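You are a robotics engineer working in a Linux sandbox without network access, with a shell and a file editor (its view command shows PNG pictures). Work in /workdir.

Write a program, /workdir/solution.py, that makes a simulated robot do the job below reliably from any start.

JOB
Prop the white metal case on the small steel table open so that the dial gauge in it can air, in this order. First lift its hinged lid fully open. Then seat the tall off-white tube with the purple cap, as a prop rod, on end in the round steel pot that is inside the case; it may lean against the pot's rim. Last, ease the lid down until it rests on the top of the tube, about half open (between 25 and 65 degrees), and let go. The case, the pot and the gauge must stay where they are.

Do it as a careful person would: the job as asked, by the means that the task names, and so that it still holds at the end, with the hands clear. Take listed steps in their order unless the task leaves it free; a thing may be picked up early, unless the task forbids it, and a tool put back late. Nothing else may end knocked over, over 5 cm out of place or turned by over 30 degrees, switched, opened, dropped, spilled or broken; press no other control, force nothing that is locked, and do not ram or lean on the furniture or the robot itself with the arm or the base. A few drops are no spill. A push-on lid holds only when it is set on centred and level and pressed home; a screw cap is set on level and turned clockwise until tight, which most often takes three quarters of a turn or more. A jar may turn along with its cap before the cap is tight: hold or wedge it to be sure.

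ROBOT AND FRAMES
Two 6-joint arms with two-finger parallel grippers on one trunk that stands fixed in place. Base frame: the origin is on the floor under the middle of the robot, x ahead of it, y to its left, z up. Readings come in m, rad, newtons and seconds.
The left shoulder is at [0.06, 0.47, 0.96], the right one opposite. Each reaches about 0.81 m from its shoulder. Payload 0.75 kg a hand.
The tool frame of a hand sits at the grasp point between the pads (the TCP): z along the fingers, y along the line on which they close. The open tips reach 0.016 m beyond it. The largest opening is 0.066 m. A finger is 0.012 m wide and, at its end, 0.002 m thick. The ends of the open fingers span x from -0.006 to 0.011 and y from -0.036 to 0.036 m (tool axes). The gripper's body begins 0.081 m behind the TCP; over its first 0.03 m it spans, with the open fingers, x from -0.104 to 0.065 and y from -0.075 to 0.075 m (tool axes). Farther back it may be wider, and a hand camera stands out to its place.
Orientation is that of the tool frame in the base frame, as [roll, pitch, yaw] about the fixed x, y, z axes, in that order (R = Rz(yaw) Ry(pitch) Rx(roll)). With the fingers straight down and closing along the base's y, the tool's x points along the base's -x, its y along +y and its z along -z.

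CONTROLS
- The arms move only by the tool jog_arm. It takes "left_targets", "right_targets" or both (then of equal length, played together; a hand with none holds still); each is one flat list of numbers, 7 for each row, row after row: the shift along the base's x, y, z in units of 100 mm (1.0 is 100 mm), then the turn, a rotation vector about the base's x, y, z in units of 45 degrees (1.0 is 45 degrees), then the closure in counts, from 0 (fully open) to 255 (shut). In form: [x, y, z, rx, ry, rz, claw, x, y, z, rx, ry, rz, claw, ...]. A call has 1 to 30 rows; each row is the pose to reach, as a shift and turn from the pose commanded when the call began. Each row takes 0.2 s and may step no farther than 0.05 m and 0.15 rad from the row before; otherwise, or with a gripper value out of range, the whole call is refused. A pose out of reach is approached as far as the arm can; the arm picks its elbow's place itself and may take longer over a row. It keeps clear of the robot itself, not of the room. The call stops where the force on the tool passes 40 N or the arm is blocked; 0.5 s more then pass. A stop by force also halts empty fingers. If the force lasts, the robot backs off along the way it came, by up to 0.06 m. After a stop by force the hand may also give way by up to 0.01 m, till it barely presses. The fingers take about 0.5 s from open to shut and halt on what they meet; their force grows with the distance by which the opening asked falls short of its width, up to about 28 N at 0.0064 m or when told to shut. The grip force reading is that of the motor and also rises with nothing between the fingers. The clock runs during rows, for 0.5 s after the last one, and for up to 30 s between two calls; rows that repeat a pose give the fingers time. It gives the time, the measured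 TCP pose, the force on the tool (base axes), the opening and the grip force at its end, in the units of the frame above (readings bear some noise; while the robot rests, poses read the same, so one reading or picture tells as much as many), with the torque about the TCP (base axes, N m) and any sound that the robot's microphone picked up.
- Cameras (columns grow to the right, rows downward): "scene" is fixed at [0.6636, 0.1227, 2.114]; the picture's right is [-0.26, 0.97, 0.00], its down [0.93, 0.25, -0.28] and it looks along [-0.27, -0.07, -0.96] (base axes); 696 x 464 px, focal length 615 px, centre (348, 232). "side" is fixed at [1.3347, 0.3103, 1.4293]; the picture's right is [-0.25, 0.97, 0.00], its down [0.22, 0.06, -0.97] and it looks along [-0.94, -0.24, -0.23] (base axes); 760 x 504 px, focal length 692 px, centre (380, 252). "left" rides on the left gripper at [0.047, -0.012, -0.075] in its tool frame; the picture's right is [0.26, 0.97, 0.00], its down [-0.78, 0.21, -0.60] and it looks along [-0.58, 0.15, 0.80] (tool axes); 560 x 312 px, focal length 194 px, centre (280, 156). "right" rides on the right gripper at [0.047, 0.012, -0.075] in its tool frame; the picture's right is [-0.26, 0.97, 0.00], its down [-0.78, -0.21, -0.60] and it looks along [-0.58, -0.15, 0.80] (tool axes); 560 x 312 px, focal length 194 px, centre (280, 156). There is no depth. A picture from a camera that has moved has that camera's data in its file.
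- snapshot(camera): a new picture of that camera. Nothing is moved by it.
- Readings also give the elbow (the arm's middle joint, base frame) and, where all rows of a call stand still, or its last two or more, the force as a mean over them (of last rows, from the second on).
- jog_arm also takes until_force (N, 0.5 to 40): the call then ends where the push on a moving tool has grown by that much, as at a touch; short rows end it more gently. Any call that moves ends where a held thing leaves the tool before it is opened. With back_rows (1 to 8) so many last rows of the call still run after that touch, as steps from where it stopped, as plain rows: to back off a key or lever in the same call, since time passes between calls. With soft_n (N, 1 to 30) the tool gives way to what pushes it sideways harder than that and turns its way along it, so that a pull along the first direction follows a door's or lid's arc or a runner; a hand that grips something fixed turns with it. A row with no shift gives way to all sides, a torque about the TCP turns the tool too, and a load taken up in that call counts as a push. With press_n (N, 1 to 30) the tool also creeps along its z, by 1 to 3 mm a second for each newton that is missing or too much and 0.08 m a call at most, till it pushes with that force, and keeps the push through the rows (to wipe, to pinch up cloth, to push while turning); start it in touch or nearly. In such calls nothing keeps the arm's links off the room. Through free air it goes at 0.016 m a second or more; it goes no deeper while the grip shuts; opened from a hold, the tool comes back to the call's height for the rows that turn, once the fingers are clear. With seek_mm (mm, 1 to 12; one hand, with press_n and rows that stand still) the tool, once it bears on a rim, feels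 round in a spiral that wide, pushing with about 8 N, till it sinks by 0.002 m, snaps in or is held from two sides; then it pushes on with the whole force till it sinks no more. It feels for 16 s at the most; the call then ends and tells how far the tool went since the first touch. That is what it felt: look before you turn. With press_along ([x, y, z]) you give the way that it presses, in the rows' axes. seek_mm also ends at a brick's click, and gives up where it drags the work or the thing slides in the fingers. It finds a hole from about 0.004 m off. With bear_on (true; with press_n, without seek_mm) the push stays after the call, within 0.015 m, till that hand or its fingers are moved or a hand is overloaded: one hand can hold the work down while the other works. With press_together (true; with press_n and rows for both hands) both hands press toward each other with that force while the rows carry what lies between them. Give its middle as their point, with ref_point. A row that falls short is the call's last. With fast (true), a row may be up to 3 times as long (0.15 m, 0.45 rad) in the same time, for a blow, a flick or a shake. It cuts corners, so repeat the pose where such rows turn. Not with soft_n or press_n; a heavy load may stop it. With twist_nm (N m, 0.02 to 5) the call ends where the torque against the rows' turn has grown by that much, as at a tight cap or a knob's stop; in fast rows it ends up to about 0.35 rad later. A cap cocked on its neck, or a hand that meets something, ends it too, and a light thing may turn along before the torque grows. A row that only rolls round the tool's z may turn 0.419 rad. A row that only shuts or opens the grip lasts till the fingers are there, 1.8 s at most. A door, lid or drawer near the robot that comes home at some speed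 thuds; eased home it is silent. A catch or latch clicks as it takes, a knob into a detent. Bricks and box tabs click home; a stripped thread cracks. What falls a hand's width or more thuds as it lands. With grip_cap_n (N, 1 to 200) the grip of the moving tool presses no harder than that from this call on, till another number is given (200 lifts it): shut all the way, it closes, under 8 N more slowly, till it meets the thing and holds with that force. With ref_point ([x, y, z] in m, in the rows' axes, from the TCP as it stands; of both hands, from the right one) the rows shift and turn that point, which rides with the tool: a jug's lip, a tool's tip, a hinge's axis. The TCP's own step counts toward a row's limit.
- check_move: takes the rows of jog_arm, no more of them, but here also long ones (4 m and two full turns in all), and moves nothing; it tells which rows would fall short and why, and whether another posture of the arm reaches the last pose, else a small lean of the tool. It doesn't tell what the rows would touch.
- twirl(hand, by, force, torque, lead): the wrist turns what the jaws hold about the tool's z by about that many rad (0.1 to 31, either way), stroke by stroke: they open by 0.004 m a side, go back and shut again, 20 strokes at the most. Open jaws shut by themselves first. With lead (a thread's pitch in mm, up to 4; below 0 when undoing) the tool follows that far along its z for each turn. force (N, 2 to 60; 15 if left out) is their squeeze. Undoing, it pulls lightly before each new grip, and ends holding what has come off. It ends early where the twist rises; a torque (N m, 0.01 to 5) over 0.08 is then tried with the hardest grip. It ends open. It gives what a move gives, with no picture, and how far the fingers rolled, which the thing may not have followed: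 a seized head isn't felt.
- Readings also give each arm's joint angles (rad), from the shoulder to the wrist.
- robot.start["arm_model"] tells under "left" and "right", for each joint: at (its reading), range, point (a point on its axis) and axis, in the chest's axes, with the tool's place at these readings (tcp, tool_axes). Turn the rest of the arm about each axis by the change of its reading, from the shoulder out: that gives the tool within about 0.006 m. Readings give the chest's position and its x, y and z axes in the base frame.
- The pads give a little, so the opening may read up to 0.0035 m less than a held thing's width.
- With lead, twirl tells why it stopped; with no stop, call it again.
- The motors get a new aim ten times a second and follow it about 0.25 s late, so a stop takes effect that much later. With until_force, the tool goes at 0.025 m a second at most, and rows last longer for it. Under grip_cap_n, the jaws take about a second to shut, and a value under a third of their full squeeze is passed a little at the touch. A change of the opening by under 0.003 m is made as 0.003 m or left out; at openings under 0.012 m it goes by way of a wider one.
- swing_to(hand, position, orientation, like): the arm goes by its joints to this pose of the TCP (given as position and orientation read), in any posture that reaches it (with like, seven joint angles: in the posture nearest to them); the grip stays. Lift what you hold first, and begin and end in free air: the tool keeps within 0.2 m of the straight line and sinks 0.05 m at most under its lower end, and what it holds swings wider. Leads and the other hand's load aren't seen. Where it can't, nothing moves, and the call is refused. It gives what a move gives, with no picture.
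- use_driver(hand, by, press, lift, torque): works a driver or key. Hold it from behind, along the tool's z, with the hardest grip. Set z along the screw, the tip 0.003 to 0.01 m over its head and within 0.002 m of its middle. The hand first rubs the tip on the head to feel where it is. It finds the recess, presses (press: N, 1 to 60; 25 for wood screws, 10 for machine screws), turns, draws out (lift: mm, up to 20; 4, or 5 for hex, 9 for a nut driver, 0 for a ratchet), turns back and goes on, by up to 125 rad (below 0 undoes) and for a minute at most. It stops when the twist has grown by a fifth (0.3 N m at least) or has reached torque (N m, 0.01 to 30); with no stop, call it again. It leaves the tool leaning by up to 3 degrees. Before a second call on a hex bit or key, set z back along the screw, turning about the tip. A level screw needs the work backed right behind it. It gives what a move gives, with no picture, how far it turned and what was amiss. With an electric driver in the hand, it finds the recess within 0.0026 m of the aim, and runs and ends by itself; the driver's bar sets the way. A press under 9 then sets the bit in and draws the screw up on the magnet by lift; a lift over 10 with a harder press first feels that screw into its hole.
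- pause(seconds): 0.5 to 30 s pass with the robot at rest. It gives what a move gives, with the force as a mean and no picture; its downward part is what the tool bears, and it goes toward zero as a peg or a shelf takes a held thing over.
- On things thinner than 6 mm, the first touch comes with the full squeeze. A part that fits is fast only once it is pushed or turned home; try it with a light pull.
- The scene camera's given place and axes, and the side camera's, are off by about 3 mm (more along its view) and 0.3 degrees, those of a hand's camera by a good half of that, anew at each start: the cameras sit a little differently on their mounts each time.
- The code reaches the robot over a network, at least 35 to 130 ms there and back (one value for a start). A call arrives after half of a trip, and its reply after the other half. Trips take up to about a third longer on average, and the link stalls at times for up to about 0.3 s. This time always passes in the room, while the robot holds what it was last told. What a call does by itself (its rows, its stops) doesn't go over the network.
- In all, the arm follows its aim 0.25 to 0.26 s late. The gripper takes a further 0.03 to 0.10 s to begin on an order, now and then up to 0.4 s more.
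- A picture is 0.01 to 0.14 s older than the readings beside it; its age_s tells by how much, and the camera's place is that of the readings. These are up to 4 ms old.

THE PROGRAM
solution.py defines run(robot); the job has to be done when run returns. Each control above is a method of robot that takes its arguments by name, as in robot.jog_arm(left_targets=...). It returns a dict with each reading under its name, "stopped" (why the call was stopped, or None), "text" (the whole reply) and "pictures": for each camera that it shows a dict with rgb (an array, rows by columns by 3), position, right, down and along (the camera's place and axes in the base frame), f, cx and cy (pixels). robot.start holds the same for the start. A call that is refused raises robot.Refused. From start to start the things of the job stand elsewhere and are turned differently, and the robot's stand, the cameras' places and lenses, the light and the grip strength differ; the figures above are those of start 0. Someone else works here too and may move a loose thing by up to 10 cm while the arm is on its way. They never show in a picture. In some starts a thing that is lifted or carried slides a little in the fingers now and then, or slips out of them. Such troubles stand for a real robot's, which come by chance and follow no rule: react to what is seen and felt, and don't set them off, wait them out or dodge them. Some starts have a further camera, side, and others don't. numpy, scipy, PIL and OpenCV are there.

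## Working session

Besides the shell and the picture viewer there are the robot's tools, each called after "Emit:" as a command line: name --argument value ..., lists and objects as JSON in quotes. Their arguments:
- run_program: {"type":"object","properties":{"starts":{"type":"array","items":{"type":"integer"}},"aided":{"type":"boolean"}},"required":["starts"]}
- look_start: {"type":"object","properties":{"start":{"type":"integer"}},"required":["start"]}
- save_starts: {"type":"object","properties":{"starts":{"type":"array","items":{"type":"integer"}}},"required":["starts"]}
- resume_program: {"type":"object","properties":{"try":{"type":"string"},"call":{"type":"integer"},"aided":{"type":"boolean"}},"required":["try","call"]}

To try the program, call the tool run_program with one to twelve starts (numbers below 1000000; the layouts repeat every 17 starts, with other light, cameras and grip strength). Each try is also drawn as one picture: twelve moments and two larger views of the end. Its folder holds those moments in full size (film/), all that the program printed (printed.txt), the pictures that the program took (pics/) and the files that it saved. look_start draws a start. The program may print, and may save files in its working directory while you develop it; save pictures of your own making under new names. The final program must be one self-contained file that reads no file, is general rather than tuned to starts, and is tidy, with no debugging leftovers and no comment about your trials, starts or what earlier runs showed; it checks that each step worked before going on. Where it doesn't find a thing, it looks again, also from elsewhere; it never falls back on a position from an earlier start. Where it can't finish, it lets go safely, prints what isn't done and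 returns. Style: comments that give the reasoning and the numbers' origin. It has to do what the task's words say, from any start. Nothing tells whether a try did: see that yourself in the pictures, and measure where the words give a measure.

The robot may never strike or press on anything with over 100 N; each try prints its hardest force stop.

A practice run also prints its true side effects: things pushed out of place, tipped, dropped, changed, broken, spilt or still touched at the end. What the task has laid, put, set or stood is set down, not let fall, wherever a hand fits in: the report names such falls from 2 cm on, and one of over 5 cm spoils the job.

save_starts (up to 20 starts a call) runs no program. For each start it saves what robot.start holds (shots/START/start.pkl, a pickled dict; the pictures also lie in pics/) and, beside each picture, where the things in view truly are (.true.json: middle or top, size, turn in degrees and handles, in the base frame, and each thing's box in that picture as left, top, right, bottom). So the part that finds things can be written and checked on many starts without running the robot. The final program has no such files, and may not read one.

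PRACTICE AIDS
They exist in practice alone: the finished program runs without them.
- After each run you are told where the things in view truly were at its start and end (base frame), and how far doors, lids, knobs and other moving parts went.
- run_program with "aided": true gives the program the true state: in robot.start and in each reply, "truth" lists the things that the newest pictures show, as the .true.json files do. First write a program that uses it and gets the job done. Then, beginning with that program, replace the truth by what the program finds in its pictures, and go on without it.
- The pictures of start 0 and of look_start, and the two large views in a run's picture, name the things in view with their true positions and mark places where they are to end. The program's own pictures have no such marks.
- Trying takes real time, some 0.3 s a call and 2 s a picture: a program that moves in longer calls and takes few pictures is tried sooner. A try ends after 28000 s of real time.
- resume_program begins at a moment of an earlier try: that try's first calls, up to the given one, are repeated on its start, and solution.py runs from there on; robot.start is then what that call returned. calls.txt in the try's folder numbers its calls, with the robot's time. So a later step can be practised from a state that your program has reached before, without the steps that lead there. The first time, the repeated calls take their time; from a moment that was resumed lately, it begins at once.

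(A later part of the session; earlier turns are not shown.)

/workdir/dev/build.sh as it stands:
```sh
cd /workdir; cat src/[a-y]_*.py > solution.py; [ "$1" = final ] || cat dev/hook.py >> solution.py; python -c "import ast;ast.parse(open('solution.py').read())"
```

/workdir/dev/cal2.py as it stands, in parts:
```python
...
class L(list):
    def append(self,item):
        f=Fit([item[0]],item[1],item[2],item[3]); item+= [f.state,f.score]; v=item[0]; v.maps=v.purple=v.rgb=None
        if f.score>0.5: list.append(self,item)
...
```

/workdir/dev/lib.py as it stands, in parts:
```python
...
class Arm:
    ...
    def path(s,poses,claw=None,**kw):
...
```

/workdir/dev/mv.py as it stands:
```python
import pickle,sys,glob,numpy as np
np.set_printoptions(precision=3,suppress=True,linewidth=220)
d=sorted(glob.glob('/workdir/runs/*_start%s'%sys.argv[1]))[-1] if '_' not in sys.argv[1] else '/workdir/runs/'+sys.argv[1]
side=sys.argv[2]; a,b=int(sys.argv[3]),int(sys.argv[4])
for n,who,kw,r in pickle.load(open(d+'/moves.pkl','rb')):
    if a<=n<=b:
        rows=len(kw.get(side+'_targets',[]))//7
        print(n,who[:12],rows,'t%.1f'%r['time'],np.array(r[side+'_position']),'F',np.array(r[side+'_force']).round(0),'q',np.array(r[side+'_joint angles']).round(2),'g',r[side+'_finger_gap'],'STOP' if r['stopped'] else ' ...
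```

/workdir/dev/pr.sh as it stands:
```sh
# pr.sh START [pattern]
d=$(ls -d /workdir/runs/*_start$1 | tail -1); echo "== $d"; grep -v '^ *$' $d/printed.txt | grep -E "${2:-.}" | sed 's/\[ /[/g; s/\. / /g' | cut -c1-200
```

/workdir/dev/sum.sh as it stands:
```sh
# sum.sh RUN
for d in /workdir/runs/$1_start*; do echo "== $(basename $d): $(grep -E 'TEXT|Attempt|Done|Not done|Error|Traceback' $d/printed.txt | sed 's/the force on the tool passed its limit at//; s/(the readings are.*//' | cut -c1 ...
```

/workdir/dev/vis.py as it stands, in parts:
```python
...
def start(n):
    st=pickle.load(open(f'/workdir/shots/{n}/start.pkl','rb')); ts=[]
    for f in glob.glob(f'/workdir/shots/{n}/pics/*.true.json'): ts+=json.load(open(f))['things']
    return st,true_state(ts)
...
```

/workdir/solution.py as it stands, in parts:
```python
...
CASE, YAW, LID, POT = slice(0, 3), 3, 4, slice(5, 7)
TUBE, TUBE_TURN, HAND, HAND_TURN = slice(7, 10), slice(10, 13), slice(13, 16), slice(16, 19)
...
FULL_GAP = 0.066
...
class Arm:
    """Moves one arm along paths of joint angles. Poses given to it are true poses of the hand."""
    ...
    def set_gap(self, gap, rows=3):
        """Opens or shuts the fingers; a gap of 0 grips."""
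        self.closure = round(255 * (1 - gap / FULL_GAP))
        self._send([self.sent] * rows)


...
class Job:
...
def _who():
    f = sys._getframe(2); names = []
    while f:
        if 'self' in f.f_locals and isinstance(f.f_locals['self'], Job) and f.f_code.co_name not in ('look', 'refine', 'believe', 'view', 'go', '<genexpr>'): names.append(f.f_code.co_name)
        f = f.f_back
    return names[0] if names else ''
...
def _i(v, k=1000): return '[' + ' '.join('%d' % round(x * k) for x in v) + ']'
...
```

```bash
cd /workdir && cat > dev/sab.py <<'E'
# ======== practice only: the wrapper itself drops the tube or spoils a belief, to exercise the recovery ========
_fired = []
def _drop(job):
    _fired.append(1); print('TEST DROP at', _i(job.left.p)); job.left.set_gap(FULL_GAP, rows=4); job.left.set_gap(0, rows=4)
_mode = [None]
_ji3 = Job.__init__
def _ji4(self, robot):
    _mode[0] = MODES[int(abs(robot.start['pictures']['scene']['position'][0]) * 1e4) % len(MODES)]; print('TEST MODE', _mode[0])
    _ji3(self, robot)
    if 'noside' in _mode[0]: self.fixed_cameras = ['scene']
Job.__init__ = _ji4
_follow = Arm.follow
def _follow2(self, path, free=True):
    job = _JOB[0]; who = _who(); m = _mode[0].split()[0]
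    share = {('lift', 'lift_tube'): 0.6, ('early', 'seat_tube'): 0.35, ('mid', 'seat_tube'): 0.55, ('late', 'seat_tube'): 0.9}.get((m, who))
    if share and not _fired and self is job.left:
        k = int(len(path) * share); _follow(self, path[:k], False); _drop(job); path = path[k:]
    _follow(self, path, free)
Arm.follow = _follow2
_lt = Job.locate_tube
def _lt2(self):
    _lt(self)
    if _mode[0].startswith('tube') and not _fired: _fired.append(1); self.state[TUBE] += [0.05, 0.07, 0]
Job.locate_tube = _lt2
_tl = Job.take_lid
def _tl2(self):
    if _mode[0].startswith('case') and not _fired: _fired.append(1); self.state[CASE] += [-0.05, -0.06, 0]
    _tl(self)
Job.take_lid = _tl2
E
cat > dev/sab.sh <<'E'
cd /workdir; sh dev/build.sh; echo "MODES = $1" >> solution.py; cat dev/sab.py >> solution.py
E
sh dev/sab.sh "['lift','early','early noside','mid','lift noside']"
```

```text
(no output)
```

Emit:
run_program --starts '[18,20,22,24,27,30,31,34]' --aided true

```text
start 18: the program ran to its end; ended at 161 s after 94 calls; force stops 0; side effects: none; picture: runs/016_start18/film.png
truly, at the start (base frame, m): gauge case lid middle [0.507, 0.001, 1.063], turned to -0.0 degrees (shut 0.0, open 100.0); grease cartridge middle [0.511, 0.197, 1.025], turned -75.0 degrees; bronze bush middle [0.647, 0.3, 0.94], turned 90.0 degrees
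truly, at the end (base frame, m): gauge case lid middle [0.51, -0.01, 1.123], turned to 43.8 degrees (shut 0.0, open 100.0); grease cartridge middle [0.439, 0.047, 1.04], turned -77.0 degrees; gauge case middle [0.51, 0.014, 0.982], turned -180.0 degrees; oil pot middle [0.439, 0.023, 0.967], turned 90.0 degrees; dial indicator middle [0.592, 0.002, 0.936], turned 90.0 degrees
truly, parts that move: gauge case lid turns from 0 (shut) to 100 (open) degrees: -0 at the start, -0 to 100 on the way, 43.8 at the end

start 20: the program ran to its end; ended at 177 s after 101 calls; force stops 0; side effects: none; picture: runs/016_start20/film.png
truly, at the start (base frame, m): gauge case lid middle [0.405, 0.001, 1.063], turned to -0.0 degrees (shut 0.0, open 100.0); grease cartridge middle [0.436, 0.303, 1.025], turned -171.0 degrees; bronze bush middle [0.545, 0.3, 0.94], turned 90.0 degrees
truly, at the end (base frame, m): gauge case lid middle [0.405, -0.01, 1.124], turned to 44.7 degrees (shut 0.0, open 100.0); grease cartridge middle [0.336, 0.046, 1.04], turned -174.0 degrees; gauge case middle [0.405, 0.015, 0.982], turned 180.0 degrees; oil pot middle [0.335, 0.024, 0.967], turned 89.0 degrees; dial indicator middle [0.488, 0.002, 0.936], turned 90.0 degrees; bronze bush middle [0.545, 0.3, 0.94], turned 90.0 degrees
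truly, parts that move: gauge case lid turns from 0 (shut) to 100 (open) degrees: -0 at the start, -0 to 99.8 on the way, 44.7 at the end

start 22: the program ran to its end; ended at 163 s after 96 calls; force stops 0; side effects: none; picture: runs/016_start22/film.png
truly, at the start (base frame, m): gauge case lid middle [0.56, -0.051, 1.063], turned to -0.0 degrees (shut 0.0, open 100.0); grease cartridge middle [0.551, 0.2, 1.025], turned 99.0 degrees
truly, at the end (base frame, m): gauge case lid middle [0.56, -0.062, 1.121], turned to 42.7 degrees (shut 0.0, open 100.0); grease cartridge middle [0.49, -0.005, 1.04], turned 91.0 degrees; gauge case middle [0.56, -0.039, 0.982], turned 180.0 degrees; oil pot middle [0.49, -0.03, 0.967], turned 89.0 degrees; dial indicator middle [0.643, -0.051, 0.936], turned 90.0 degrees
truly, parts that move: gauge case lid turns from 0 (shut) to 100 (open) degrees: -0 at the start, -0 to 100 on the way, 42.7 at the end

start 24: the program ran to its end; ended at 164 s after 98 calls; force stops 0; side effects: none; picture: runs/016_start24/film.png
truly, at the start (base frame, m): gauge case lid middle [0.46, -0.127, 1.063], turned to -0.0 degrees (shut 0.0, open 100.0); grease cartridge middle [0.464, 0.177, 1.025], turned 101.0 degrees; oil pot middle [0.39, -0.108, 0.966], turned 90.0 degrees; gauge case middle [0.46, -0.115, 0.982], turned -180.0 degrees
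truly, at the end (base frame, m): gauge case lid middle [0.46, -0.138, 1.122], turned to 43.1 degrees (shut 0.0, open 100.0); grease cartridge middle [0.386, -0.081, 1.04], turned 101.0 degrees; gauge case middle [0.46, -0.114, 0.982], turned 180.0 degrees; oil pot middle [0.39, -0.105, 0.967], turned 89.0 degrees; dial indicator middle [0.542, -0.127, 0.936], turned 90.0 degrees; bronze bush middle [0.6, 0.172, 0.94], turned 90.0 degrees
truly, parts that move: gauge case lid turns from 0 (shut) to 100 (open) degrees: -0 at the start, -0 to 98.8 on the way, 43.1 at the end

start 27: the program ran to its end; ended at 648 s after 206 calls; force stops 17, the hardest at 40 N; side effects: grease cartridge was dropped, not set down; picture: runs/016_start27/film.png
truly, at the start (base frame, m): gauge case lid middle [0.51, 0.045, 1.063], turned to -0.0 degrees (shut 0.0, open 100.0); grease cartridge middle [0.437, 0.287, 1.025], turned -120.0 degrees; bronze bush middle [0.65, 0.344, 0.94], turned 90.0 degrees
truly, at the end (base frame, m): gauge case lid middle [0.509, -0.04, 1.159], turned to 99.6 degrees (shut 0.0, open 100.0); grease cartridge middle [0.594, 0.208, 0.947], turned 87.0 degrees; oil pot top [0.44, 0.06, 0.932], turned 89.0 degrees; bronze bush middle [0.667, 0.323, 0.94], turned 89.0 degrees; gauge case middle [0.51, 0.052, 0.982], turned 179.0 degrees; oil pot middle [0.44, 0.06, 0.966], turned 89.0 degrees; dial indicator middle [0.592, 0.038, 0.936], turned 89.0 degrees
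truly, parts that move: gauge case lid turns from 0 (shut) to 100 (open) degrees: -0 at the start, -0 to 100 on the way, 99.6 at the end

start 30: the program ran to its end; ended at 173 s after 102 calls; force stops 0; side effects: none; picture: runs/016_start30/film.png
truly, at the start (base frame, m): gauge case lid middle [0.46, -0.103, 1.063], turned to -0.0 degrees (shut 0.0, open 100.0); grease cartridge middle [0.502, 0.12, 1.025], turned 30.0 degrees; gauge case middle [0.46, -0.091, 0.982], turned -180.0 degrees; oil pot middle [0.39, -0.084, 0.966], turned 90.0 degrees
truly, at the end (base frame, m): gauge case lid middle [0.46, -0.115, 1.122], turned to 43.6 degrees (shut 0.0, open 100.0); grease cartridge middle [0.39, -0.058, 1.04], turned 30.0 degrees; gauge case middle [0.46, -0.091, 0.982], turned -180.0 degrees; oil pot middle [0.391, -0.082, 0.967], turned 91.0 degrees; dial indicator middle [0.543, -0.104, 0.936], turned 90.0 degrees; bronze bush middle [0.6, 0.196, 0.94], turned 90.0 degrees
truly, parts that move: gauge case lid turns from 0 (shut) to 100 (open) degrees: -0 at the start, -0 to 100 on the way, 43.6 at the end

start 31: the program ran to its end; ended at 192 s after 87 calls; force stops 1, the hardest at 40 N; side effects: none; picture: runs/016_start31/film.png
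truly, at the start (base frame, m): gauge case lid middle [0.556, -0.049, 1.063], turned to -0.0 degrees (shut 0.0, open 100.0); grease cartridge middle [0.505, 0.141, 1.025], turned -103.0 degrees
truly, at the end (base frame, m): gauge case lid middle [0.557, -0.131, 1.159], turned to 98.6 degrees (shut 0.0, open 100.0); grease cartridge middle [0.489, 0.274, 1.025], turned 164.0 degrees; oil pot top [0.485, -0.034, 0.932], turned 91.0 degrees; gauge case middle [0.555, -0.04, 0.982], turned -179.0 degrees; oil pot middle [0.485, -0.034, 0.966], turned 91.0 degrees; bronze bush middle [0.696, 0.25, 0.94], turned 90.0 degrees; dial indicator middle [0.638, -0.051, 0.936], turned 91.0 degrees
truly, parts that move: gauge case lid turns from 0 (shut) to 100 (open) degrees: -0 at the start, -0 to 98.7 on the way, 98.6 at the end

start 34: the program ran to its end; ended at 174 s after 102 calls; force stops 0; side effects: none; picture: runs/016_start34/film.png
truly, at the start (base frame, m): gauge case lid middle [0.542, 0.001, 1.063], turned to -0.0 degrees (shut 0.0, open 100.0); grease cartridge middle [0.61, 0.185, 1.025], turned 156.0 degrees
truly, at the end (base frame, m): gauge case lid middle [0.546, -0.011, 1.121], turned to 42.9 degrees (shut 0.0, open 100.0); grease cartridge middle [0.479, 0.045, 1.04], turned 141.0 degrees; gauge case middle [0.546, 0.013, 0.982], turned -179.0 degrees; oil pot middle [0.476, 0.021, 0.966], turned 91.0 degrees; dial indicator middle [0.628, 0.001, 0.936], turned 91.0 degrees
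truly, parts that move: gauge case lid turns from 0 (shut) to 100 (open) degrees: -0 at the start, -0 to 100 on the way, 42.9 at the end
```

```bash
cd /workdir; for s in 18 20 22 24 30 34; do sh dev/pr.sh $s 'TEST|Attempt|Done|Not done|TEXT|survey|locate_tub' | cut -c1-120; done
```

```text
== /workdir/runs/016_start18
TEST MODE early noside
  1 survey l 0.63 d[-2 -6] lm[0 0 0] g66.1 | lid -0.0 piv [0 0 0]
  1 survey l 0.63 dt[-13 14 1] terr[2 3 0] lm[0 0 0] g66.1 | lid -0.0 piv [0 0 0]
 23 locate_tub l 0.58 dt[-1 -3 3] terr[2 4 2] lm[-7 4 11] g66.1 | lid 100.0 piv [0 0 0]
 23 locate_tub l 0.00 mid[4 22 2] foot[1 4 16] tilt[-10 2] lm[-7 4 11] g66.1 | lid 100.0 piv [0 0 0]
TEST DROP at [499 160 1168]
  TEXT 34 seat_tube ['heard: thud']
Attempt 1 ended: the tube is not in the left hand.
 41 survey l 0.68 e[2 8 -2][-3 0 -2] LID 100.7 d[-2 -8] lm[-4 -2 5] g66.1 | lid 100.0 piv [0 0 0]
 41 survey l 0.64 dt[3 -3 -3] terr[2 4 -5] lm[-4 -2 5] g66.1 | lid 100.0 piv [0 0 0]
 41 survey l 0.00 mid[21 16 2] foot[6 3 16] tilt[-7 9] lm[-4 -2 5] g66.1 | lid 100.0 piv [0 0 0]
 47 locate_tub l 0.62 dt[3 -3 2] terr[2 4 0] lm[-2 4 -4] g66.1 | lid 100.0 piv [0 0 0]
 47 locate_tub l 0.00 mid[17 26 3] foot[3 7 18] tilt[-11 8] lm[-2 4 -4] g66.1 | lid 100.0 piv [0 0 0]
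Done: the lid rests on the tube at 44 degrees.
== /workdir/runs/016_start20
TEST MODE mid
  2 survey l 0.75 d[2 2] lm[0 0 0] g66.0 | lid -0.0 piv [0 0 0]
  2 survey l 0.73 dt[1 1 1] terr[-5 4 6] lm[0 0 0] g66.0 | lid -0.0 piv [0 0 0]
 24 locate_tub l 0.70 dt[2 0 2] terr[-4 3 6] lm[-4 1 7] g66.0 | lid 99.1 piv [0 2 0]
 24 locate_tub l 0.00 mid[26 0 3] foot[4 6 18] tilt[4 12] lm[-4 1 7] g66.0 | lid 99.1 piv [0 2 0]
TEST DROP at [394 172 1238]
  TEXT 35 seat_tube ['heard: thud']
Attempt 1 ended: the tube is not in the left hand.
 43 survey l 0.72 e[-8 3 -5][0 -1 0] LID 99.8 d[2 2] lm[-3 -1 -1] g65.9 | lid 99.7 piv [0 2 0]
 43 survey l 0.68 dt[-1 -2 0] terr[-6 4 4] lm[-3 -1 -1] g65.9 | lid 99.7 piv [0 2 0]
 43 survey l 0.00 mid[27 -3 3] foot[6 0 17] tilt[2 12] lm[-3 -1 -1] g65.9 | lid 99.7 piv [0 2 0]
 50 locate_tub l 0.69 dt[-1 -2 0] terr[-6 4 5] lm[1 -1 3] g65.9 | lid 99.7 piv [0 2 0]
 50 locate_tub l 0.00 mid[27 -3 4] foot[6 0 18] tilt[2 12] lm[1 -1 3] g65.9 | lid 99.7 piv [0 2 0]
Done: the lid rests on the tube at 44 degrees.
== /workdir/runs/016_start22
TEST MODE early noside
  1 survey l 0.74 d[2 -3] lm[0 0 0] g66.0 | lid -0.0 piv [0 0 0]
  1 survey l 0.69 dt[-3 -2 0] terr[2 -10 5] lm[0 0 0] g66.0 | lid -0.0 piv [0 0 0]
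 23 locate_tub l 0.65 dt[-3 -4 3] terr[2 -12 8] lm[-1 1 3] g66.0 | lid 99.6 piv [0 0 0]
 23 locate_tub l 0.00 mid[29 -4 2] foot[7 0 16] tilt[2 12] lm[-1 1 3] g66.0 | lid 99.6 piv [0 0 0]
TEST DROP at [544 155 1205]
  TEXT 34 seat_tube ['heard: thud']
Attempt 1 ended: the tube is not in the left hand.
 41 survey l 0.69 e[4 -14 -8][1 -1 3] LID 99.1 d[2 -5] lm[-5 -3 -5] g65.9 | lid 100.0 piv [0 0 0]
 41 survey l 0.57 dt[-1 -1 3] terr[2 -11 8] lm[-5 -3 -5] g65.9 | lid 100.0 piv [0 0 0]
 41 survey l 0.00 mid[28 -4 2] foot[7 -1 17] tilt[2 12] lm[-5 -3 -5] g65.9 | lid 100.0 piv [0 0 0]
 47 locate_tub l 0.63 dt[-1 -1 3] terr[2 -11 8] lm[2 -1 -11] g65.9 | lid 100.0 piv [0 0 0]
 47 locate_tub l 0.00 mid[28 -3 2] foot[8 0 16] tilt[2 11] lm[2 -1 -11] g65.9 | lid 100.0 piv [0 0 0]
Done: the lid rests on the tube at 42 degrees.
== /workdir/runs/016_start24
TEST MODE lift
  2 survey l 0.58 d[5 0] lm[0 0 0] g66.0 | lid -0.0 piv [0 0 0]
  2 survey l 0.58 dt[-4 -20 0] terr[4 1 7] lm[0 0 0] g66.0 | lid -0.0 piv [0 0 0]
 25 locate_tub l 0.47 dt[-28 -3 0] terr[4 0 7] lm[-2 -1 3] g66.0 | lid 98.3 piv [-2 1 0]
 25 locate_tub l 0.00 mid[15 4 -1] foot[8 5 11] tilt[0 4] lm[-2 -1 3] g66.0 | lid 98.3 piv [-2 1 0]
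TEST DROP at [468 179 1101]
Done: the lid rests on the tube at 43 degrees.
== /workdir/runs/016_start30
TEST MODE early
  2 survey l 0.66 d[-3 -4] lm[0 0 0] g66.0 | lid -0.0 piv [0 0 0]
  2 survey l 0.73 dt[-2 1 -1] terr[-2 -11 11] lm[0 0 0] g66.0 | lid -0.0 piv [0 0 0]
 25 locate_tub l 0.72 dt[-2 1 -1] terr[-2 -11 10] lm[-1 0 4] g66.0 | lid 99.3 piv [0 -1 0]
 25 locate_tub l 0.00 mid[-20 -2 2] foot[-5 7 15] tilt[5 -8] lm[-1 0 4] g66.0 | lid 99.3 piv [0 -1 0]
TEST DROP at [494 83 1190]
  TEXT 36 seat_tube ['heard: thud']
Attempt 1 ended: the tube is not in the left hand.
 44 survey l 0.67 e[-7 -5 -1][1 -1 1] LID 100.2 d[-3 -5] lm[-5 -3 1] g65.7 | lid 99.9 piv [0 -1 0]
 44 survey l 0.73 dt[0 -3 1] terr[-3 -12 11] lm[-5 -3 1] g65.7 | lid 99.9 piv [0 -1 0]
 44 survey l 0.00 mid[-32 0 4] foot[-9 4 19] tilt[2 -13] lm[-5 -3 1] g65.7 | lid 99.9 piv [0 -1 0]
 51 locate_tub l 0.75 dt[1 -2 1] terr[-2 -11 11] lm[4 -3 -13] g65.7 | lid 100.0 piv [0 -1 0]
 51 locate_tub l 0.00 mid[-23 -9 1] foot[-10 -2 14] tilt[4 -7] lm[4 -3 -13] g65.7 | lid 100.0 piv [0 -1 0]
Done: the lid rests on the tube at 43 degrees.
== /workdir/runs/016_start34
TEST MODE early
  2 survey l 0.75 d[2 -4] lm[0 0 0] g66.0 | lid -0.0 piv [0 0 0]
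  2 survey l 0.63 dt[-12 -10 -1] terr[0 -3 0] lm[0 0 0] g66.0 | lid -0.0 piv [0 0 0]
 25 locate_tub l 0.69 dt[-2 -4 -1] terr[-2 -3 0] lm[-1 2 3] g66.0 | lid 100.0 piv [2 -1 0]
 25 locate_tub l 0.00 mid[28 7 4] foot[6 6 18] tilt[-1 12] lm[-1 2 3] g66.0 | lid 100.0 piv [2 -1 0]
TEST DROP at [579 141 1206]
  TEXT 36 seat_tube ['heard: thud']
Attempt 1 ended: the tube is not in the left hand.
 44 survey l 0.73 e[-6 0 -4][-1 -2 -1] LID 99.7 d[-6 4] lm[-6 -1 -1] g66.0 | lid 100.0 piv [2 -2 0]
 44 survey l 0.67 dt[-7 1 3] terr[-1 -3 4] lm[-6 -1 -1] g66.0 | lid 100.0 piv [2 -2 0]
 44 survey l 0.00 mid[28 5 3] foot[6 0 17] tilt[-3 12] lm[-6 -1 -1] g66.0 | lid 100.0 piv [2 -2 0]
 51 locate_tub l 0.67 dt[-2 1 -1] terr[-2 -3 0] lm[0 -4 -10] g66.0 | lid 100.0 piv [2 -2 0]
 51 locate_tub l 0.00 mid[28 7 2] foot[5 3 17] tilt[-2 12] lm[0 -4 -10] g66.0 | lid 100.0 piv [2 -2 0]
Done: the lid rests on the tube at 43 degrees.
```

```bash
cd /workdir && sh dev/pr.sh 31 | tail -n +14 | cut -c1-150; sh dev/pr.sh 27 | sed 's/the force on the tool passed its limit at//; s/(the readings are.*//' | tail -n +20 | head -60 | cut -c1-150
```

```text
 25 locate_tub l 0.69 dt[0 -2 1] terr[-9 1 0] lm[-2 -2 4] g66.1 | lid 98.1 piv [1 -3 0]
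 25 locate_tub l 0.00 mid[-27 6 2] foot[-5 1 16] tilt[-3 -12] lm[-2 -2 4] g66.1 | lid 98.1 piv [1 -3 0]
 28 grasp_tube l 0.75 e[-12 -3 -8][2 0 -2] dt[1 2 0] terr[-8 3 0] lm[2 3 4] g66.1 | lid 98.4 piv [1 -3 0]
 30 grasp_tube l 0.77 e[-13 -4 -7][2 -1 -2] dt[0 0 1] terr[-8 3 0] lm[4 4 1] g66.1 | lid 98.5 piv [1 -3 0]
 34 look_holdi l 0.67 dt[1 0 0] terr[-9 2 1] lm[0 -2 -16] g50.4 | lid 98.6 piv [1 -3 0]
 34 look_holdi l 0.75 e[-11 -4 -5][2 -1 -2] lm[0 -2 -16] g50.4 | lid 98.6 piv [1 -3 0]
TEST DROP at [496 76 1244]
  TEXT 36 seat_tube ['stopped in row 1 (left hand): the force on the tool passed its limit at 40 N (the readings are from after the stop); the command
Attempt 1 ended: the tube is not in the left hand.
 44 survey l 0.67 e[-1 5 -12][2 0 0] LID 98.5 d[-1 -2] lm[-8 1 -6] g66.1 | lid 98.6 piv [1 -3 0]
 44 survey l 0.06 dt[6 -11 2] terr[-58 -69 80] lm[-8 1 -6] g66.1 | lid 98.6 piv [1 -3 0]
 44 survey l 0.00 mid[8 16 1] foot[0 9 13] tilt[-4 4] lm[-8 1 -6] g66.1 | lid 98.6 piv [1 -3 0]
 44 survey l 0.50 dt[6 5 3] terr[-7 1 3] lm[-8 1 -6] g66.1 | lid 98.6 piv [1 -3 0]
 46 take_post l 0.83 e[-7 2 -12][2 -1 -1] LID 101.5 lm[1 -4 -8] g66.1 | lid 98.6 piv [1 -3 0]
 48 locate_pot l 0.78 e[-7 2 -15][2 -2 -1] LID 99.0 d[1 2] lm[1 -4 -8] g66.1 | lid 98.6 piv [1 -3 0]
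 48 locate_pot l 0.75 POT[-71 21] lm[1 -4 -8] g66.1 | lid 98.6 piv [1 -3 0]
 51 locate_tub l 0.07 dt[-1 6 3] terr[169 -238 81] lm[1 -4 -8] g66.1 | lid 98.6 piv [1 -3 0]
 51 locate_tub l 0.00 mid[4 14 1] foot[-3 4 14] tilt[-5 4] lm[1 -4 -8] g66.1 | lid 98.6 piv [1 -3 0]
 51 locate_tub l 0.38 dt[8 3 -1] terr[-9 0 1] lm[1 -4 -8] g66.1 | lid 98.6 piv [1 -3 0]
 55 grasp_tube l 0.82 e[-3 4 -5][2 1 -2] dt[2 3 -3] terr[-5 4 0] lm[1 -1 -8] g66.1 | lid 98.6 piv [1 -3 0]
 57 grasp_tube l 0.82 e[-3 4 -5][2 1 -2] dt[1 -1 -2] terr[-4 4 -1] lm[5 -6 -10] g66.1 | lid 98.6 piv [1 -3 0]
 61 look_holdi l 0.06 dt[1 1 2] terr[-6 4 13] lm[-3 -5 -16] g48.8 | lid 98.6 piv [1 -3 0]
Attempt 2 ended: it can't be seen how the tube lies in the hand.
 65 look_holdi l 0.12 mid[-5 20 156] foot[8 -7 173] tilt[-15 -8] lm[-15 -4 8] g48.6 | lid 98.6 piv [1 -3 0] mid [-25 3 149] tilt 33
Attempt 3 ended: it can't be seen how the tube lies in the hand.
 67 look_holdi l 0.00 mid[-14 6 164] foot[-10 -28 182] tilt[-19 -3] lm[-13 -4 9] g48.6 | lid 98.6 piv [1 -3 0] mid [-24 6 148] tilt 28
Attempt 4 ended: it can't be seen how the tube lies in the hand.
 69 look_holdi l 0.00 mid[-13 10 162] foot[-8 -28 181] tilt[-21 -3] lm[-12 -6 7] g48.4 | lid 98.6 piv [1 -3 0] mid [-22 4 146] tilt 28
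Attempt 5 ended: it can't be seen how the tube lies in the hand.
 71 look_holdi l 0.00 mid[-8 6 163] foot[-2 -29 181] tilt[-20 -4] lm[-9 -6 9] g48.4 | lid 98.6 piv [1 -3 0] mid [-19 4 148] tilt 29
Attempt 6 ended: it can't be seen how the tube lies in the hand.
 73 look_holdi l 0.14 mid[0 17 160] foot[13 -18 179] tilt[-19 -7] lm[-3 -2 10] g48.4 | lid 98.6 piv [1 -3 0] mid [-13 8 149] tilt 29
Attempt 7 ended: it can't be seen how the tube lies in the hand.
 75 look_holdi l 0.24 mid[11 34 155] foot[33 12 172] tilt[-12 -12] lm[-2 -2 11] g48.4 | lid 98.6 piv [1 -3 0] mid [-11 8 150] tilt 29
Attempt 8 ended: it can't be seen how the tube lies in the hand.
 77 look_holdi l 0.00 dt[3 3 1] terr[-4 17 9] lm[8 0 5] g48.4 | lid 98.6 piv [1 -3 0]
Not done: the tube doesn't stand in the pot; the lid doesn't rest on the tube.
real time 606
 41 grasp_tube l 0.70 e[-9 -3 -16][4 1 -1] dt[8 0 2] terr[2 3 1] lm[-1 1 -2] g65.9 | lid 100.0 piv [1 -3 0]
 43 grasp_tube l 0.73 e[-9 -5 -15][4 1 -2] dt[1 0 1] terr[2 3 2] lm[2 2 -2] g65.9 | lid 100.0 piv [1 -3 0]
 47 look_holdi l 0.63 dt[4 1 0] terr[-1 4 1] lm[3 -1 -3] g50.0 | lid 100.0 piv [1 -3 0]
 47 look_holdi l 0.72 e[-7 -4 -15][4 0 -1] lm[3 -1 -3] g50.0 | lid 100.0 piv [1 -3 0]
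TEST DROP at [452 178 1249]
  TEXT 49 seat_tube ['heard: thud']
Attempt 1 ended: the tube is not in the left hand.
 57 survey l 0.67 e[0 3 -9][1 -3 2] LID 99.8 d[2 2] lm[-3 -3 0] g65.9 | lid 100.0 piv [0 -3 0]
 57 survey l 0.03 dt[-5 1 0] terr[29 -39 79] lm[-3 -3 0] g65.9 | lid 100.0 piv [0 -3 0]
 57 survey l 0.00 mid[-8 -20 0] foot[-8 -8 13] tilt[7 0] lm[-3 -3 0] g65.9 | lid 100.0 piv [0 -3 0]
 57 survey l 0.67 dt[-2 -5 -1] terr[-6 2 4] lm[-3 -3 0] g65.9 | lid 100.0 piv [0 -3 0]
 59 take_post l 0.83 e[-4 0 -9][2 -2 1] LID 102.3 lm[0 0 -2] g65.9 | lid 100.0 piv [0 -3 0]
 61 locate_pot l 0.77 e[-13 -1 -14][1 -3 1] LID 99.1 d[-6 -1] lm[0 0 -2] g65.9 | lid 100.0 piv [0 -3 0]
 61 locate_pot l 0.64 POT[-71 22] lm[0 0 -2] g65.9 | lid 100.0 piv [0 -3 0]
 64 locate_tub l 0.04 dt[-12 -8 -5] terr[-32 -42 74] lm[0 0 -2] g65.9 | lid 100.0 piv [0 -3 0]
 64 locate_tub l 0.00 mid[-9 -19 -1] foot[-9 -8 12] tilt[6 0] lm[0 0 -2] g65.9 | lid 100.0 piv [0 -3 0]
 64 locate_tub l 0.64 dt[-2 -4 -3] terr[-7 2 3] lm[0 0 -2] g65.9 | lid 100.0 piv [0 -3 0]
  TEXT 66 grasp_tube ['stopped in row 23 (left hand):  40 N 
 69 grasp_tube l 0.72 e[-10 -12 -12][5 0 -1] dt[9 6 3] terr[2 7 1] lm[-6 -11 31] g65.9 | lid 100.0 piv [0 -4 0]
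  TEXT 70 grasp_tube ['stopped in row 4 (left hand):  40 N 
Attempt 2 ended: the left arm was stopped (stopped in row 4 (left hand):  40 N 
 77 survey l 0.64 e[-1 4 -8][2 0 2] LID 99.3 d[12 -9] lm[-1 -3 18] g65.9 | lid 99.8 piv [0 -4 0]
 77 survey l 0.03 dt[-7 -8 2] terr[27 -48 81] lm[-1 -3 18] g65.9 | lid 99.8 piv [0 -4 0]
 77 survey l 0.00 mid[-8 -20 1] foot[-7 -7 13] tilt[7 0] lm[-1 -3 18] g65.9 | lid 99.8 piv [0 -4 0]
 77 survey l 0.44 dt[-2 -11 -1] terr[-7 2 1] lm[-1 -3 18] g65.9 | lid 99.8 piv [0 -4 0]
 79 take_post l 0.85 e[-2 -1 -10][1 -2 1] LID 99.2 lm[-7 -2 17] g65.9 | lid 99.8 piv [0 -4 0]
 81 locate_pot l 0.80 e[-8 -1 -12][1 -2 1] LID 98.8 d[-6 -1] lm[-7 -2 17] g65.9 | lid 99.8 piv [0 -4 0]
 81 locate_pot l 0.63 POT[-71 22] lm[-7 -2 17] g65.9 | lid 99.8 piv [0 -4 0]
 84 locate_tub l 0.03 dt[-17 -33 -5] terr[-31 -43 74] lm[-7 -2 17] g65.9 | lid 99.8 piv [0 -4 0]
 84 locate_tub l 0.00 mid[-9 -19 1] foot[-9 -6 14] tilt[7 0] lm[-7 -2 17] g65.9 | lid 99.8 piv [0 -4 0]
 84 locate_tub l 0.64 dt[-2 -5 -3] terr[-7 2 4] lm[-7 -2 17] g65.9 | lid 99.8 piv [0 -4 0]
  TEXT 86 grasp_tube ['stopped in row 24 (left hand):  40 N 
  TEXT 88 grasp_tube ['stopped in row 23 (left hand):  40 N 
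  TEXT 91 grasp_tube ['stopped in row 3 (left hand):  40 N 
  TEXT 94 grasp_tube ['stopped in row 13 (left hand):  40 N 
Attempt 3 ended: the left arm doesn't move freely.
101 survey l 0.68 e[-6 4 -5][2 -3 2] LID 99.3 d[1 1] lm[-14 -15 12] g65.9 | lid 99.8 piv [0 -4 0]
101 survey l 0.03 dt[-7 -8 0] terr[27 -48 79] lm[-14 -15 12] g65.9 | lid 99.8 piv [0 -4 0]
101 survey l 0.00 mid[-7 -21 -1] foot[-4 -9 12] tilt[7 -1] lm[-14 -15 12] g65.9 | lid 99.8 piv [0 -4 0]
101 survey l 0.51 dt[-2 -5 -1] terr[-7 2 1] lm[-14 -15 12] g65.9 | lid 99.8 piv [0 -4 0]
103 take_post l 0.82 e[-6 0 -6][1 -3 1] LID 101.9 lm[-3 -7 -1] g65.9 | lid 99.8 piv [0 -4 0]
105 locate_pot l 0.77 e[-13 -1 -10][1 -3 1] LID 98.8 d[-6 -1] lm[-3 -7 -1] g65.9 | lid 99.8 piv [0 -4 0]
105 locate_pot l 0.64 POT[-72 22] lm[-3 -7 -1] g65.9 | lid 99.8 piv [0 -4 0]
108 locate_tub l 0.02 dt[10 -8 -5] terr[-34 -42 74] lm[-3 -7 -1] g65.9 | lid 99.8 piv [0 -4 0]
108 locate_tub l 0.00 mid[-6 -19 1] foot[-6 -5 13] tilt[7 0] lm[-3 -7 -1] g65.9 | lid 99.8 piv [0 -4 0]
108 locate_tub l 0.65 dt[-2 -4 -3] terr[-6 2 3] lm[-3 -7 -1] g65.9 | lid 99.8 piv [0 -4 0]
111 grasp_tube l 0.76 e[-8 -7 -11][6 1 0] dt[7 3 2] terr[1 7 0] lm[1 20 35] g65.9 | lid 99.9 piv [0 -4 0]
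  TEXT 112 grasp_tube ['stopped in row 3 (left hand):  40 N 
Attempt 4 ended: the left arm was stopped (stopped in row 3 (left hand):  40 N 
119 survey l 0.66 e[-3 -8 0][2 -3 1] LID 99.3 d[2 -9] lm[-6 -28 1] g65.9 | lid 99.8 piv [0 -4 0]
119 survey l 0.02 dt[-16 -35 -3] terr[-30 -45 76] lm[-6 -28 1] g65.9 | lid 99.8 piv [0 -4 0]
119 survey l 0.00 mid[-10 -18 1] foot[-10 -6 13] tilt[6 0] lm[-6 -28 1] g65.9 | lid 99.8 piv [0 -4 0]
119 survey l 0.68 dt[-2 -5 -1] terr[-7 2 1] lm[-6 -28 1] g65.9 | lid 99.8 piv [0 -4 0]
121 take_post l 0.83 e[-2 -2 -6][1 -3 1] LID 100.1 lm[-13 -6 10] g65.9 | lid 99.8 piv [0 -4 0]
123 locate_pot l 0.80 e[-8 -2 -9][1 -3 1] LID 98.8 d[-6 -1] lm[-13 -6 10] g65.9 | lid 99.8 piv [0 -4 0]
123 locate_pot l 0.63 POT[-71 22] lm[-13 -6 10] g65.9 | lid 99.8 piv [0 -4 0]
126 locate_tub l 0.02 dt[-7 -8 2] terr[27 -48 81] lm[-13 -6 10] g65.9 | lid 99.8 piv [0 -4 0]
126 locate_tub l 0.00 mid[-8 -19 1] foot[-8 -6 13] tilt[7 0] lm[-13 -6 10] g65.9 | lid 99.8 piv [0 -4 0]
126 locate_tub l 0.66 dt[-2 -4 -3] terr[-7 2 4] lm[-13 -6 10] g65.9 | lid 99.8 piv [0 -4 0]
  TEXT 128 grasp_tube ['stopped in row 21 (left hand):  40 N 
```

```bash
cd /workdir && python dev/mv.py 27 left 56 132 | cut -c1-150
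```

```text
58 take_post 7 t140.2 [0.38  0.228 1.278] F [10. -4. 12.] q [ 0.37 -0.36  0.    1.62  0.75  0.93  2.41] g 0.0659 
65 grasp_tube 1 t158.5 [0.379 0.229 1.278] F [ 5. -2.  3.] q [ 0.37 -0.36  0.    1.62  0.76  0.93  2.41] g 0.0659 
66 grasp_tube 23 t166.0 [0.626 0.3   1.034] F [24.  2.  4.] q [-0.05  0.94  0.    0.87  1.64  1.65  2.86] g 0.0652 STOP
67 grasp_tube 0 t167.0 [0.627 0.3   1.033] F [26.  1.  2.] q [-0.05  0.94  0.    0.88  1.64  1.64  2.85] g 0.0612 
68 grasp_tube 20 t172.1 [0.614 0.278 1.009] F [-31.  -6.  21.] q [-0.01  0.97  0.    0.87  1.6   1.67  2.95] g 0.0659 
70 grasp_tube 4 t173.8 [0.623 0.281 1.012] F [25. -2.  0.] q [-0.02  0.98  0.    0.86  1.64  1.66  2.89] g 0.0659 STOP
71 grasp_tube 0 t174.8 [0.622 0.281 1.012] F [17. -1.  1.] q [-0.02  0.98  0.    0.86  1.64  1.66  2.89] g 0.0659 
72 tidy_hands 3 t176.0 [0.622 0.281 1.012] F [16. -2.  1.] q [-0.02  0.98  0.    0.86  1.64  1.66  2.89] g 0.0659 
73 tidy_hands 5 t177.6 [0.623 0.322 1.01 ] F [-27.  -3.   3.] q [-0.09  1.    0.    0.83  1.61  1.72  2.93] g 0.0659 
74 survey 20 t182.4 [0.341 0.417 1.32 ] F [ 3. -2. -6.] q [-0.37 -0.17  0.    1.08  0.97  1.99  2.12] g 0.0659 
78 take_post 15 t209.6 [0.374 0.224 1.297] F [ 9. -1. 10.] q [ 0.41 -0.36  0.    1.56  0.67  0.93  2.45] g 0.0659 
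85 grasp_tube 1 t226.3 [0.373 0.224 1.297] F [ 4. -1.  3.] q [ 0.41 -0.37  0.    1.57  0.67  0.92  2.45] g 0.0659 
86 grasp_tube 24 t233.7 [0.623 0.312 1.021] F [22.  2.  1.] q [-0.07  0.96  0.    0.95  1.73  1.69  2.86] g 0.0659 STOP
87 grasp_tube 0 t234.7 [0.623 0.312 1.021] F [21.  2.  0.] q [-0.07  0.96  0.    0.95  1.73  1.69  2.86] g 0.0659 
88 grasp_tube 23 t240.3 [0.604 0.279 1.02 ] F [ 1. -0.  2.] q [-0.01  0.98  0.    0.9   1.7   1.74  2.88] g 0.0659 STOP
89 grasp_tube 0 t241.3 [0.604 0.279 1.019] F [ 5. -1.  1.] q [-0.01  0.98  0.    0.9   1.7   1.74  2.88] g 0.0659 
90 grasp_tube 30 t248.5 [0.594 0.279 1.018] F [-30.  -3.  20.] q [-0.01  0.96  0.    0.93  1.67  1.77  2.84] g 0.0659 
91 grasp_tube 4 t249.6 [0.601 0.281 1.02 ] F [-7. -0.  1.] q [-0.01  0.97  0.    0.93  1.7   1.75  2.87] g 0.0659 STOP
92 grasp_tube 0 t250.7 [0.601 0.281 1.02 ] F [ 3. -1. -1.] q [-0.01  0.97  0.    0.93  1.7   1.75  2.86] g 0.0659 
93 grasp_tube 30 t257.9 [0.516 0.256 1.101] F [-15.   2.  -1.] q [0.06 0.75 0.   0.97 1.54 1.96 2.67] g 0.0659 
94 grasp_tube 15 t260.9 [0.6  0.28 1.02] F [ 4. -1.  1.] q [-0.01  0.97  0.    0.93  1.7   1.75  2.86] g 0.0659 STOP
95 grasp_tube 0 t261.9 [0.6  0.28 1.02] F [ 1. -0.  1.] q [-0.01  0.97  0.    0.93  1.7   1.75  2.86] g 0.0659 
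96 tidy_hands 3 t263.1 [0.6  0.28 1.02] F [ 2. -1.  1.] q [-0.01  0.97  0.    0.93  1.7   1.75  2.86] g 0.0659 
97 tidy_hands 1 t263.8 [0.599 0.28  1.02 ] F [-7. -2.  8.] q [-0.01  0.97  0.    0.93  1.69  1.76  2.86] g 0.0659 
98 survey 22 t269.0 [0.335 0.386 1.311] F [ 3.  2. -9.] q [ 0.11 -0.38  0.    1.21  0.27  1.65  2.84] g 0.0659 
102 take_post 9 t295.1 [0.382 0.218 1.275] F [1. 1. 8.] q [ 0.45 -0.32  0.    1.54  0.56  0.96  2.61] g 0.0659 
109 grasp_tube 1 t312.7 [0.384 0.216 1.27 ] F [-1.  1.  1.] q [ 0.45 -0.31  0.    1.55  0.56  0.95  2.6 ] g 0.0659 
110 grasp_tube 23 t320.1 [0.623 0.309 1.01 ] F [-30.   4.  21.] q [-0.07  0.97  0.    0.89  1.61  1.68  2.91] g 0.0659 
112 grasp_tube 4 t321.7 [0.63  0.301 1.011] F [27. -2.  1.] q [-0.05  1.    0.    0.82  1.63  1.66  2.89] g 0.0659 STOP
113 grasp_tube 0 t322.7 [0.63  0.301 1.011] F [22. -1.  1.] q [-0.05  1.    0.    0.83  1.63  1.66  2.89] g 0.0659 
114 tidy_hands 3 t323.9 [0.629 0.301 1.01 ] F [20. -0.  2.] q [-0.05  1.    0.    0.83  1.63  1.66  2.89] g 0.0659 
115 tidy_hands 5 t325.4 [0.629 0.348 1.011] F [-28.  -5.   3.] q [-0.13  1.02  0.    0.8   1.62  1.73  2.92] g 0.0659 
116 survey 24 t331.1 [0.368 0.118 1.302] F [ -8.  10. -12.] q [0.77 0.08 0.   0.85 0.2  1.39 2.98] g 0.0659 
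120 take_post 9 t358.2 [0.371 0.231 1.282] F [10. -6. 12.] q [ 0.47 -0.39  0.    1.59  0.47  0.92  2.69] g 0.0659 
127 grasp_tube 1 t376.8 [0.37  0.232 1.281] F [ 4. -2.  2.] q [ 0.47 -0.39  0.    1.59  0.48  0.91  2.69] g 0.0659 
128 grasp_tube 23 t383.9 [0.617 0.308 1.   ] F [5. 1. 0.] q [-0.07  0.87  0.    1.04  1.51  1.58  2.85] g 0.0659 STOP
129 grasp_tube 0 t384.9 [0.617 0.308 1.   ] F [4. 1. 0.] q [-0.07  0.86  0.    1.04  1.51  1.58  2.85] g 0.0659 
130 grasp_tube 22 t390.8 [0.617 0.284 1.011] F [ 7. -1.  1.] q [-0.02  0.98  0.    0.87  1.61  1.67  2.95] g 0.0659 STOP
131 grasp_tube 0 t391.8 [0.617 0.284 1.011] F [-9.  0.  0.] q [-0.02  0.98  0.    0.87  1.61  1.67  2.95] g 0.0659 
132 grasp_tube 28 t398.7 [0.613 0.282 1.01 ] F [-3.  0.  1.] q [-0.02  0.96  0.    0.9   1.6   1.68  2.96] g 0.0659 STOP
```

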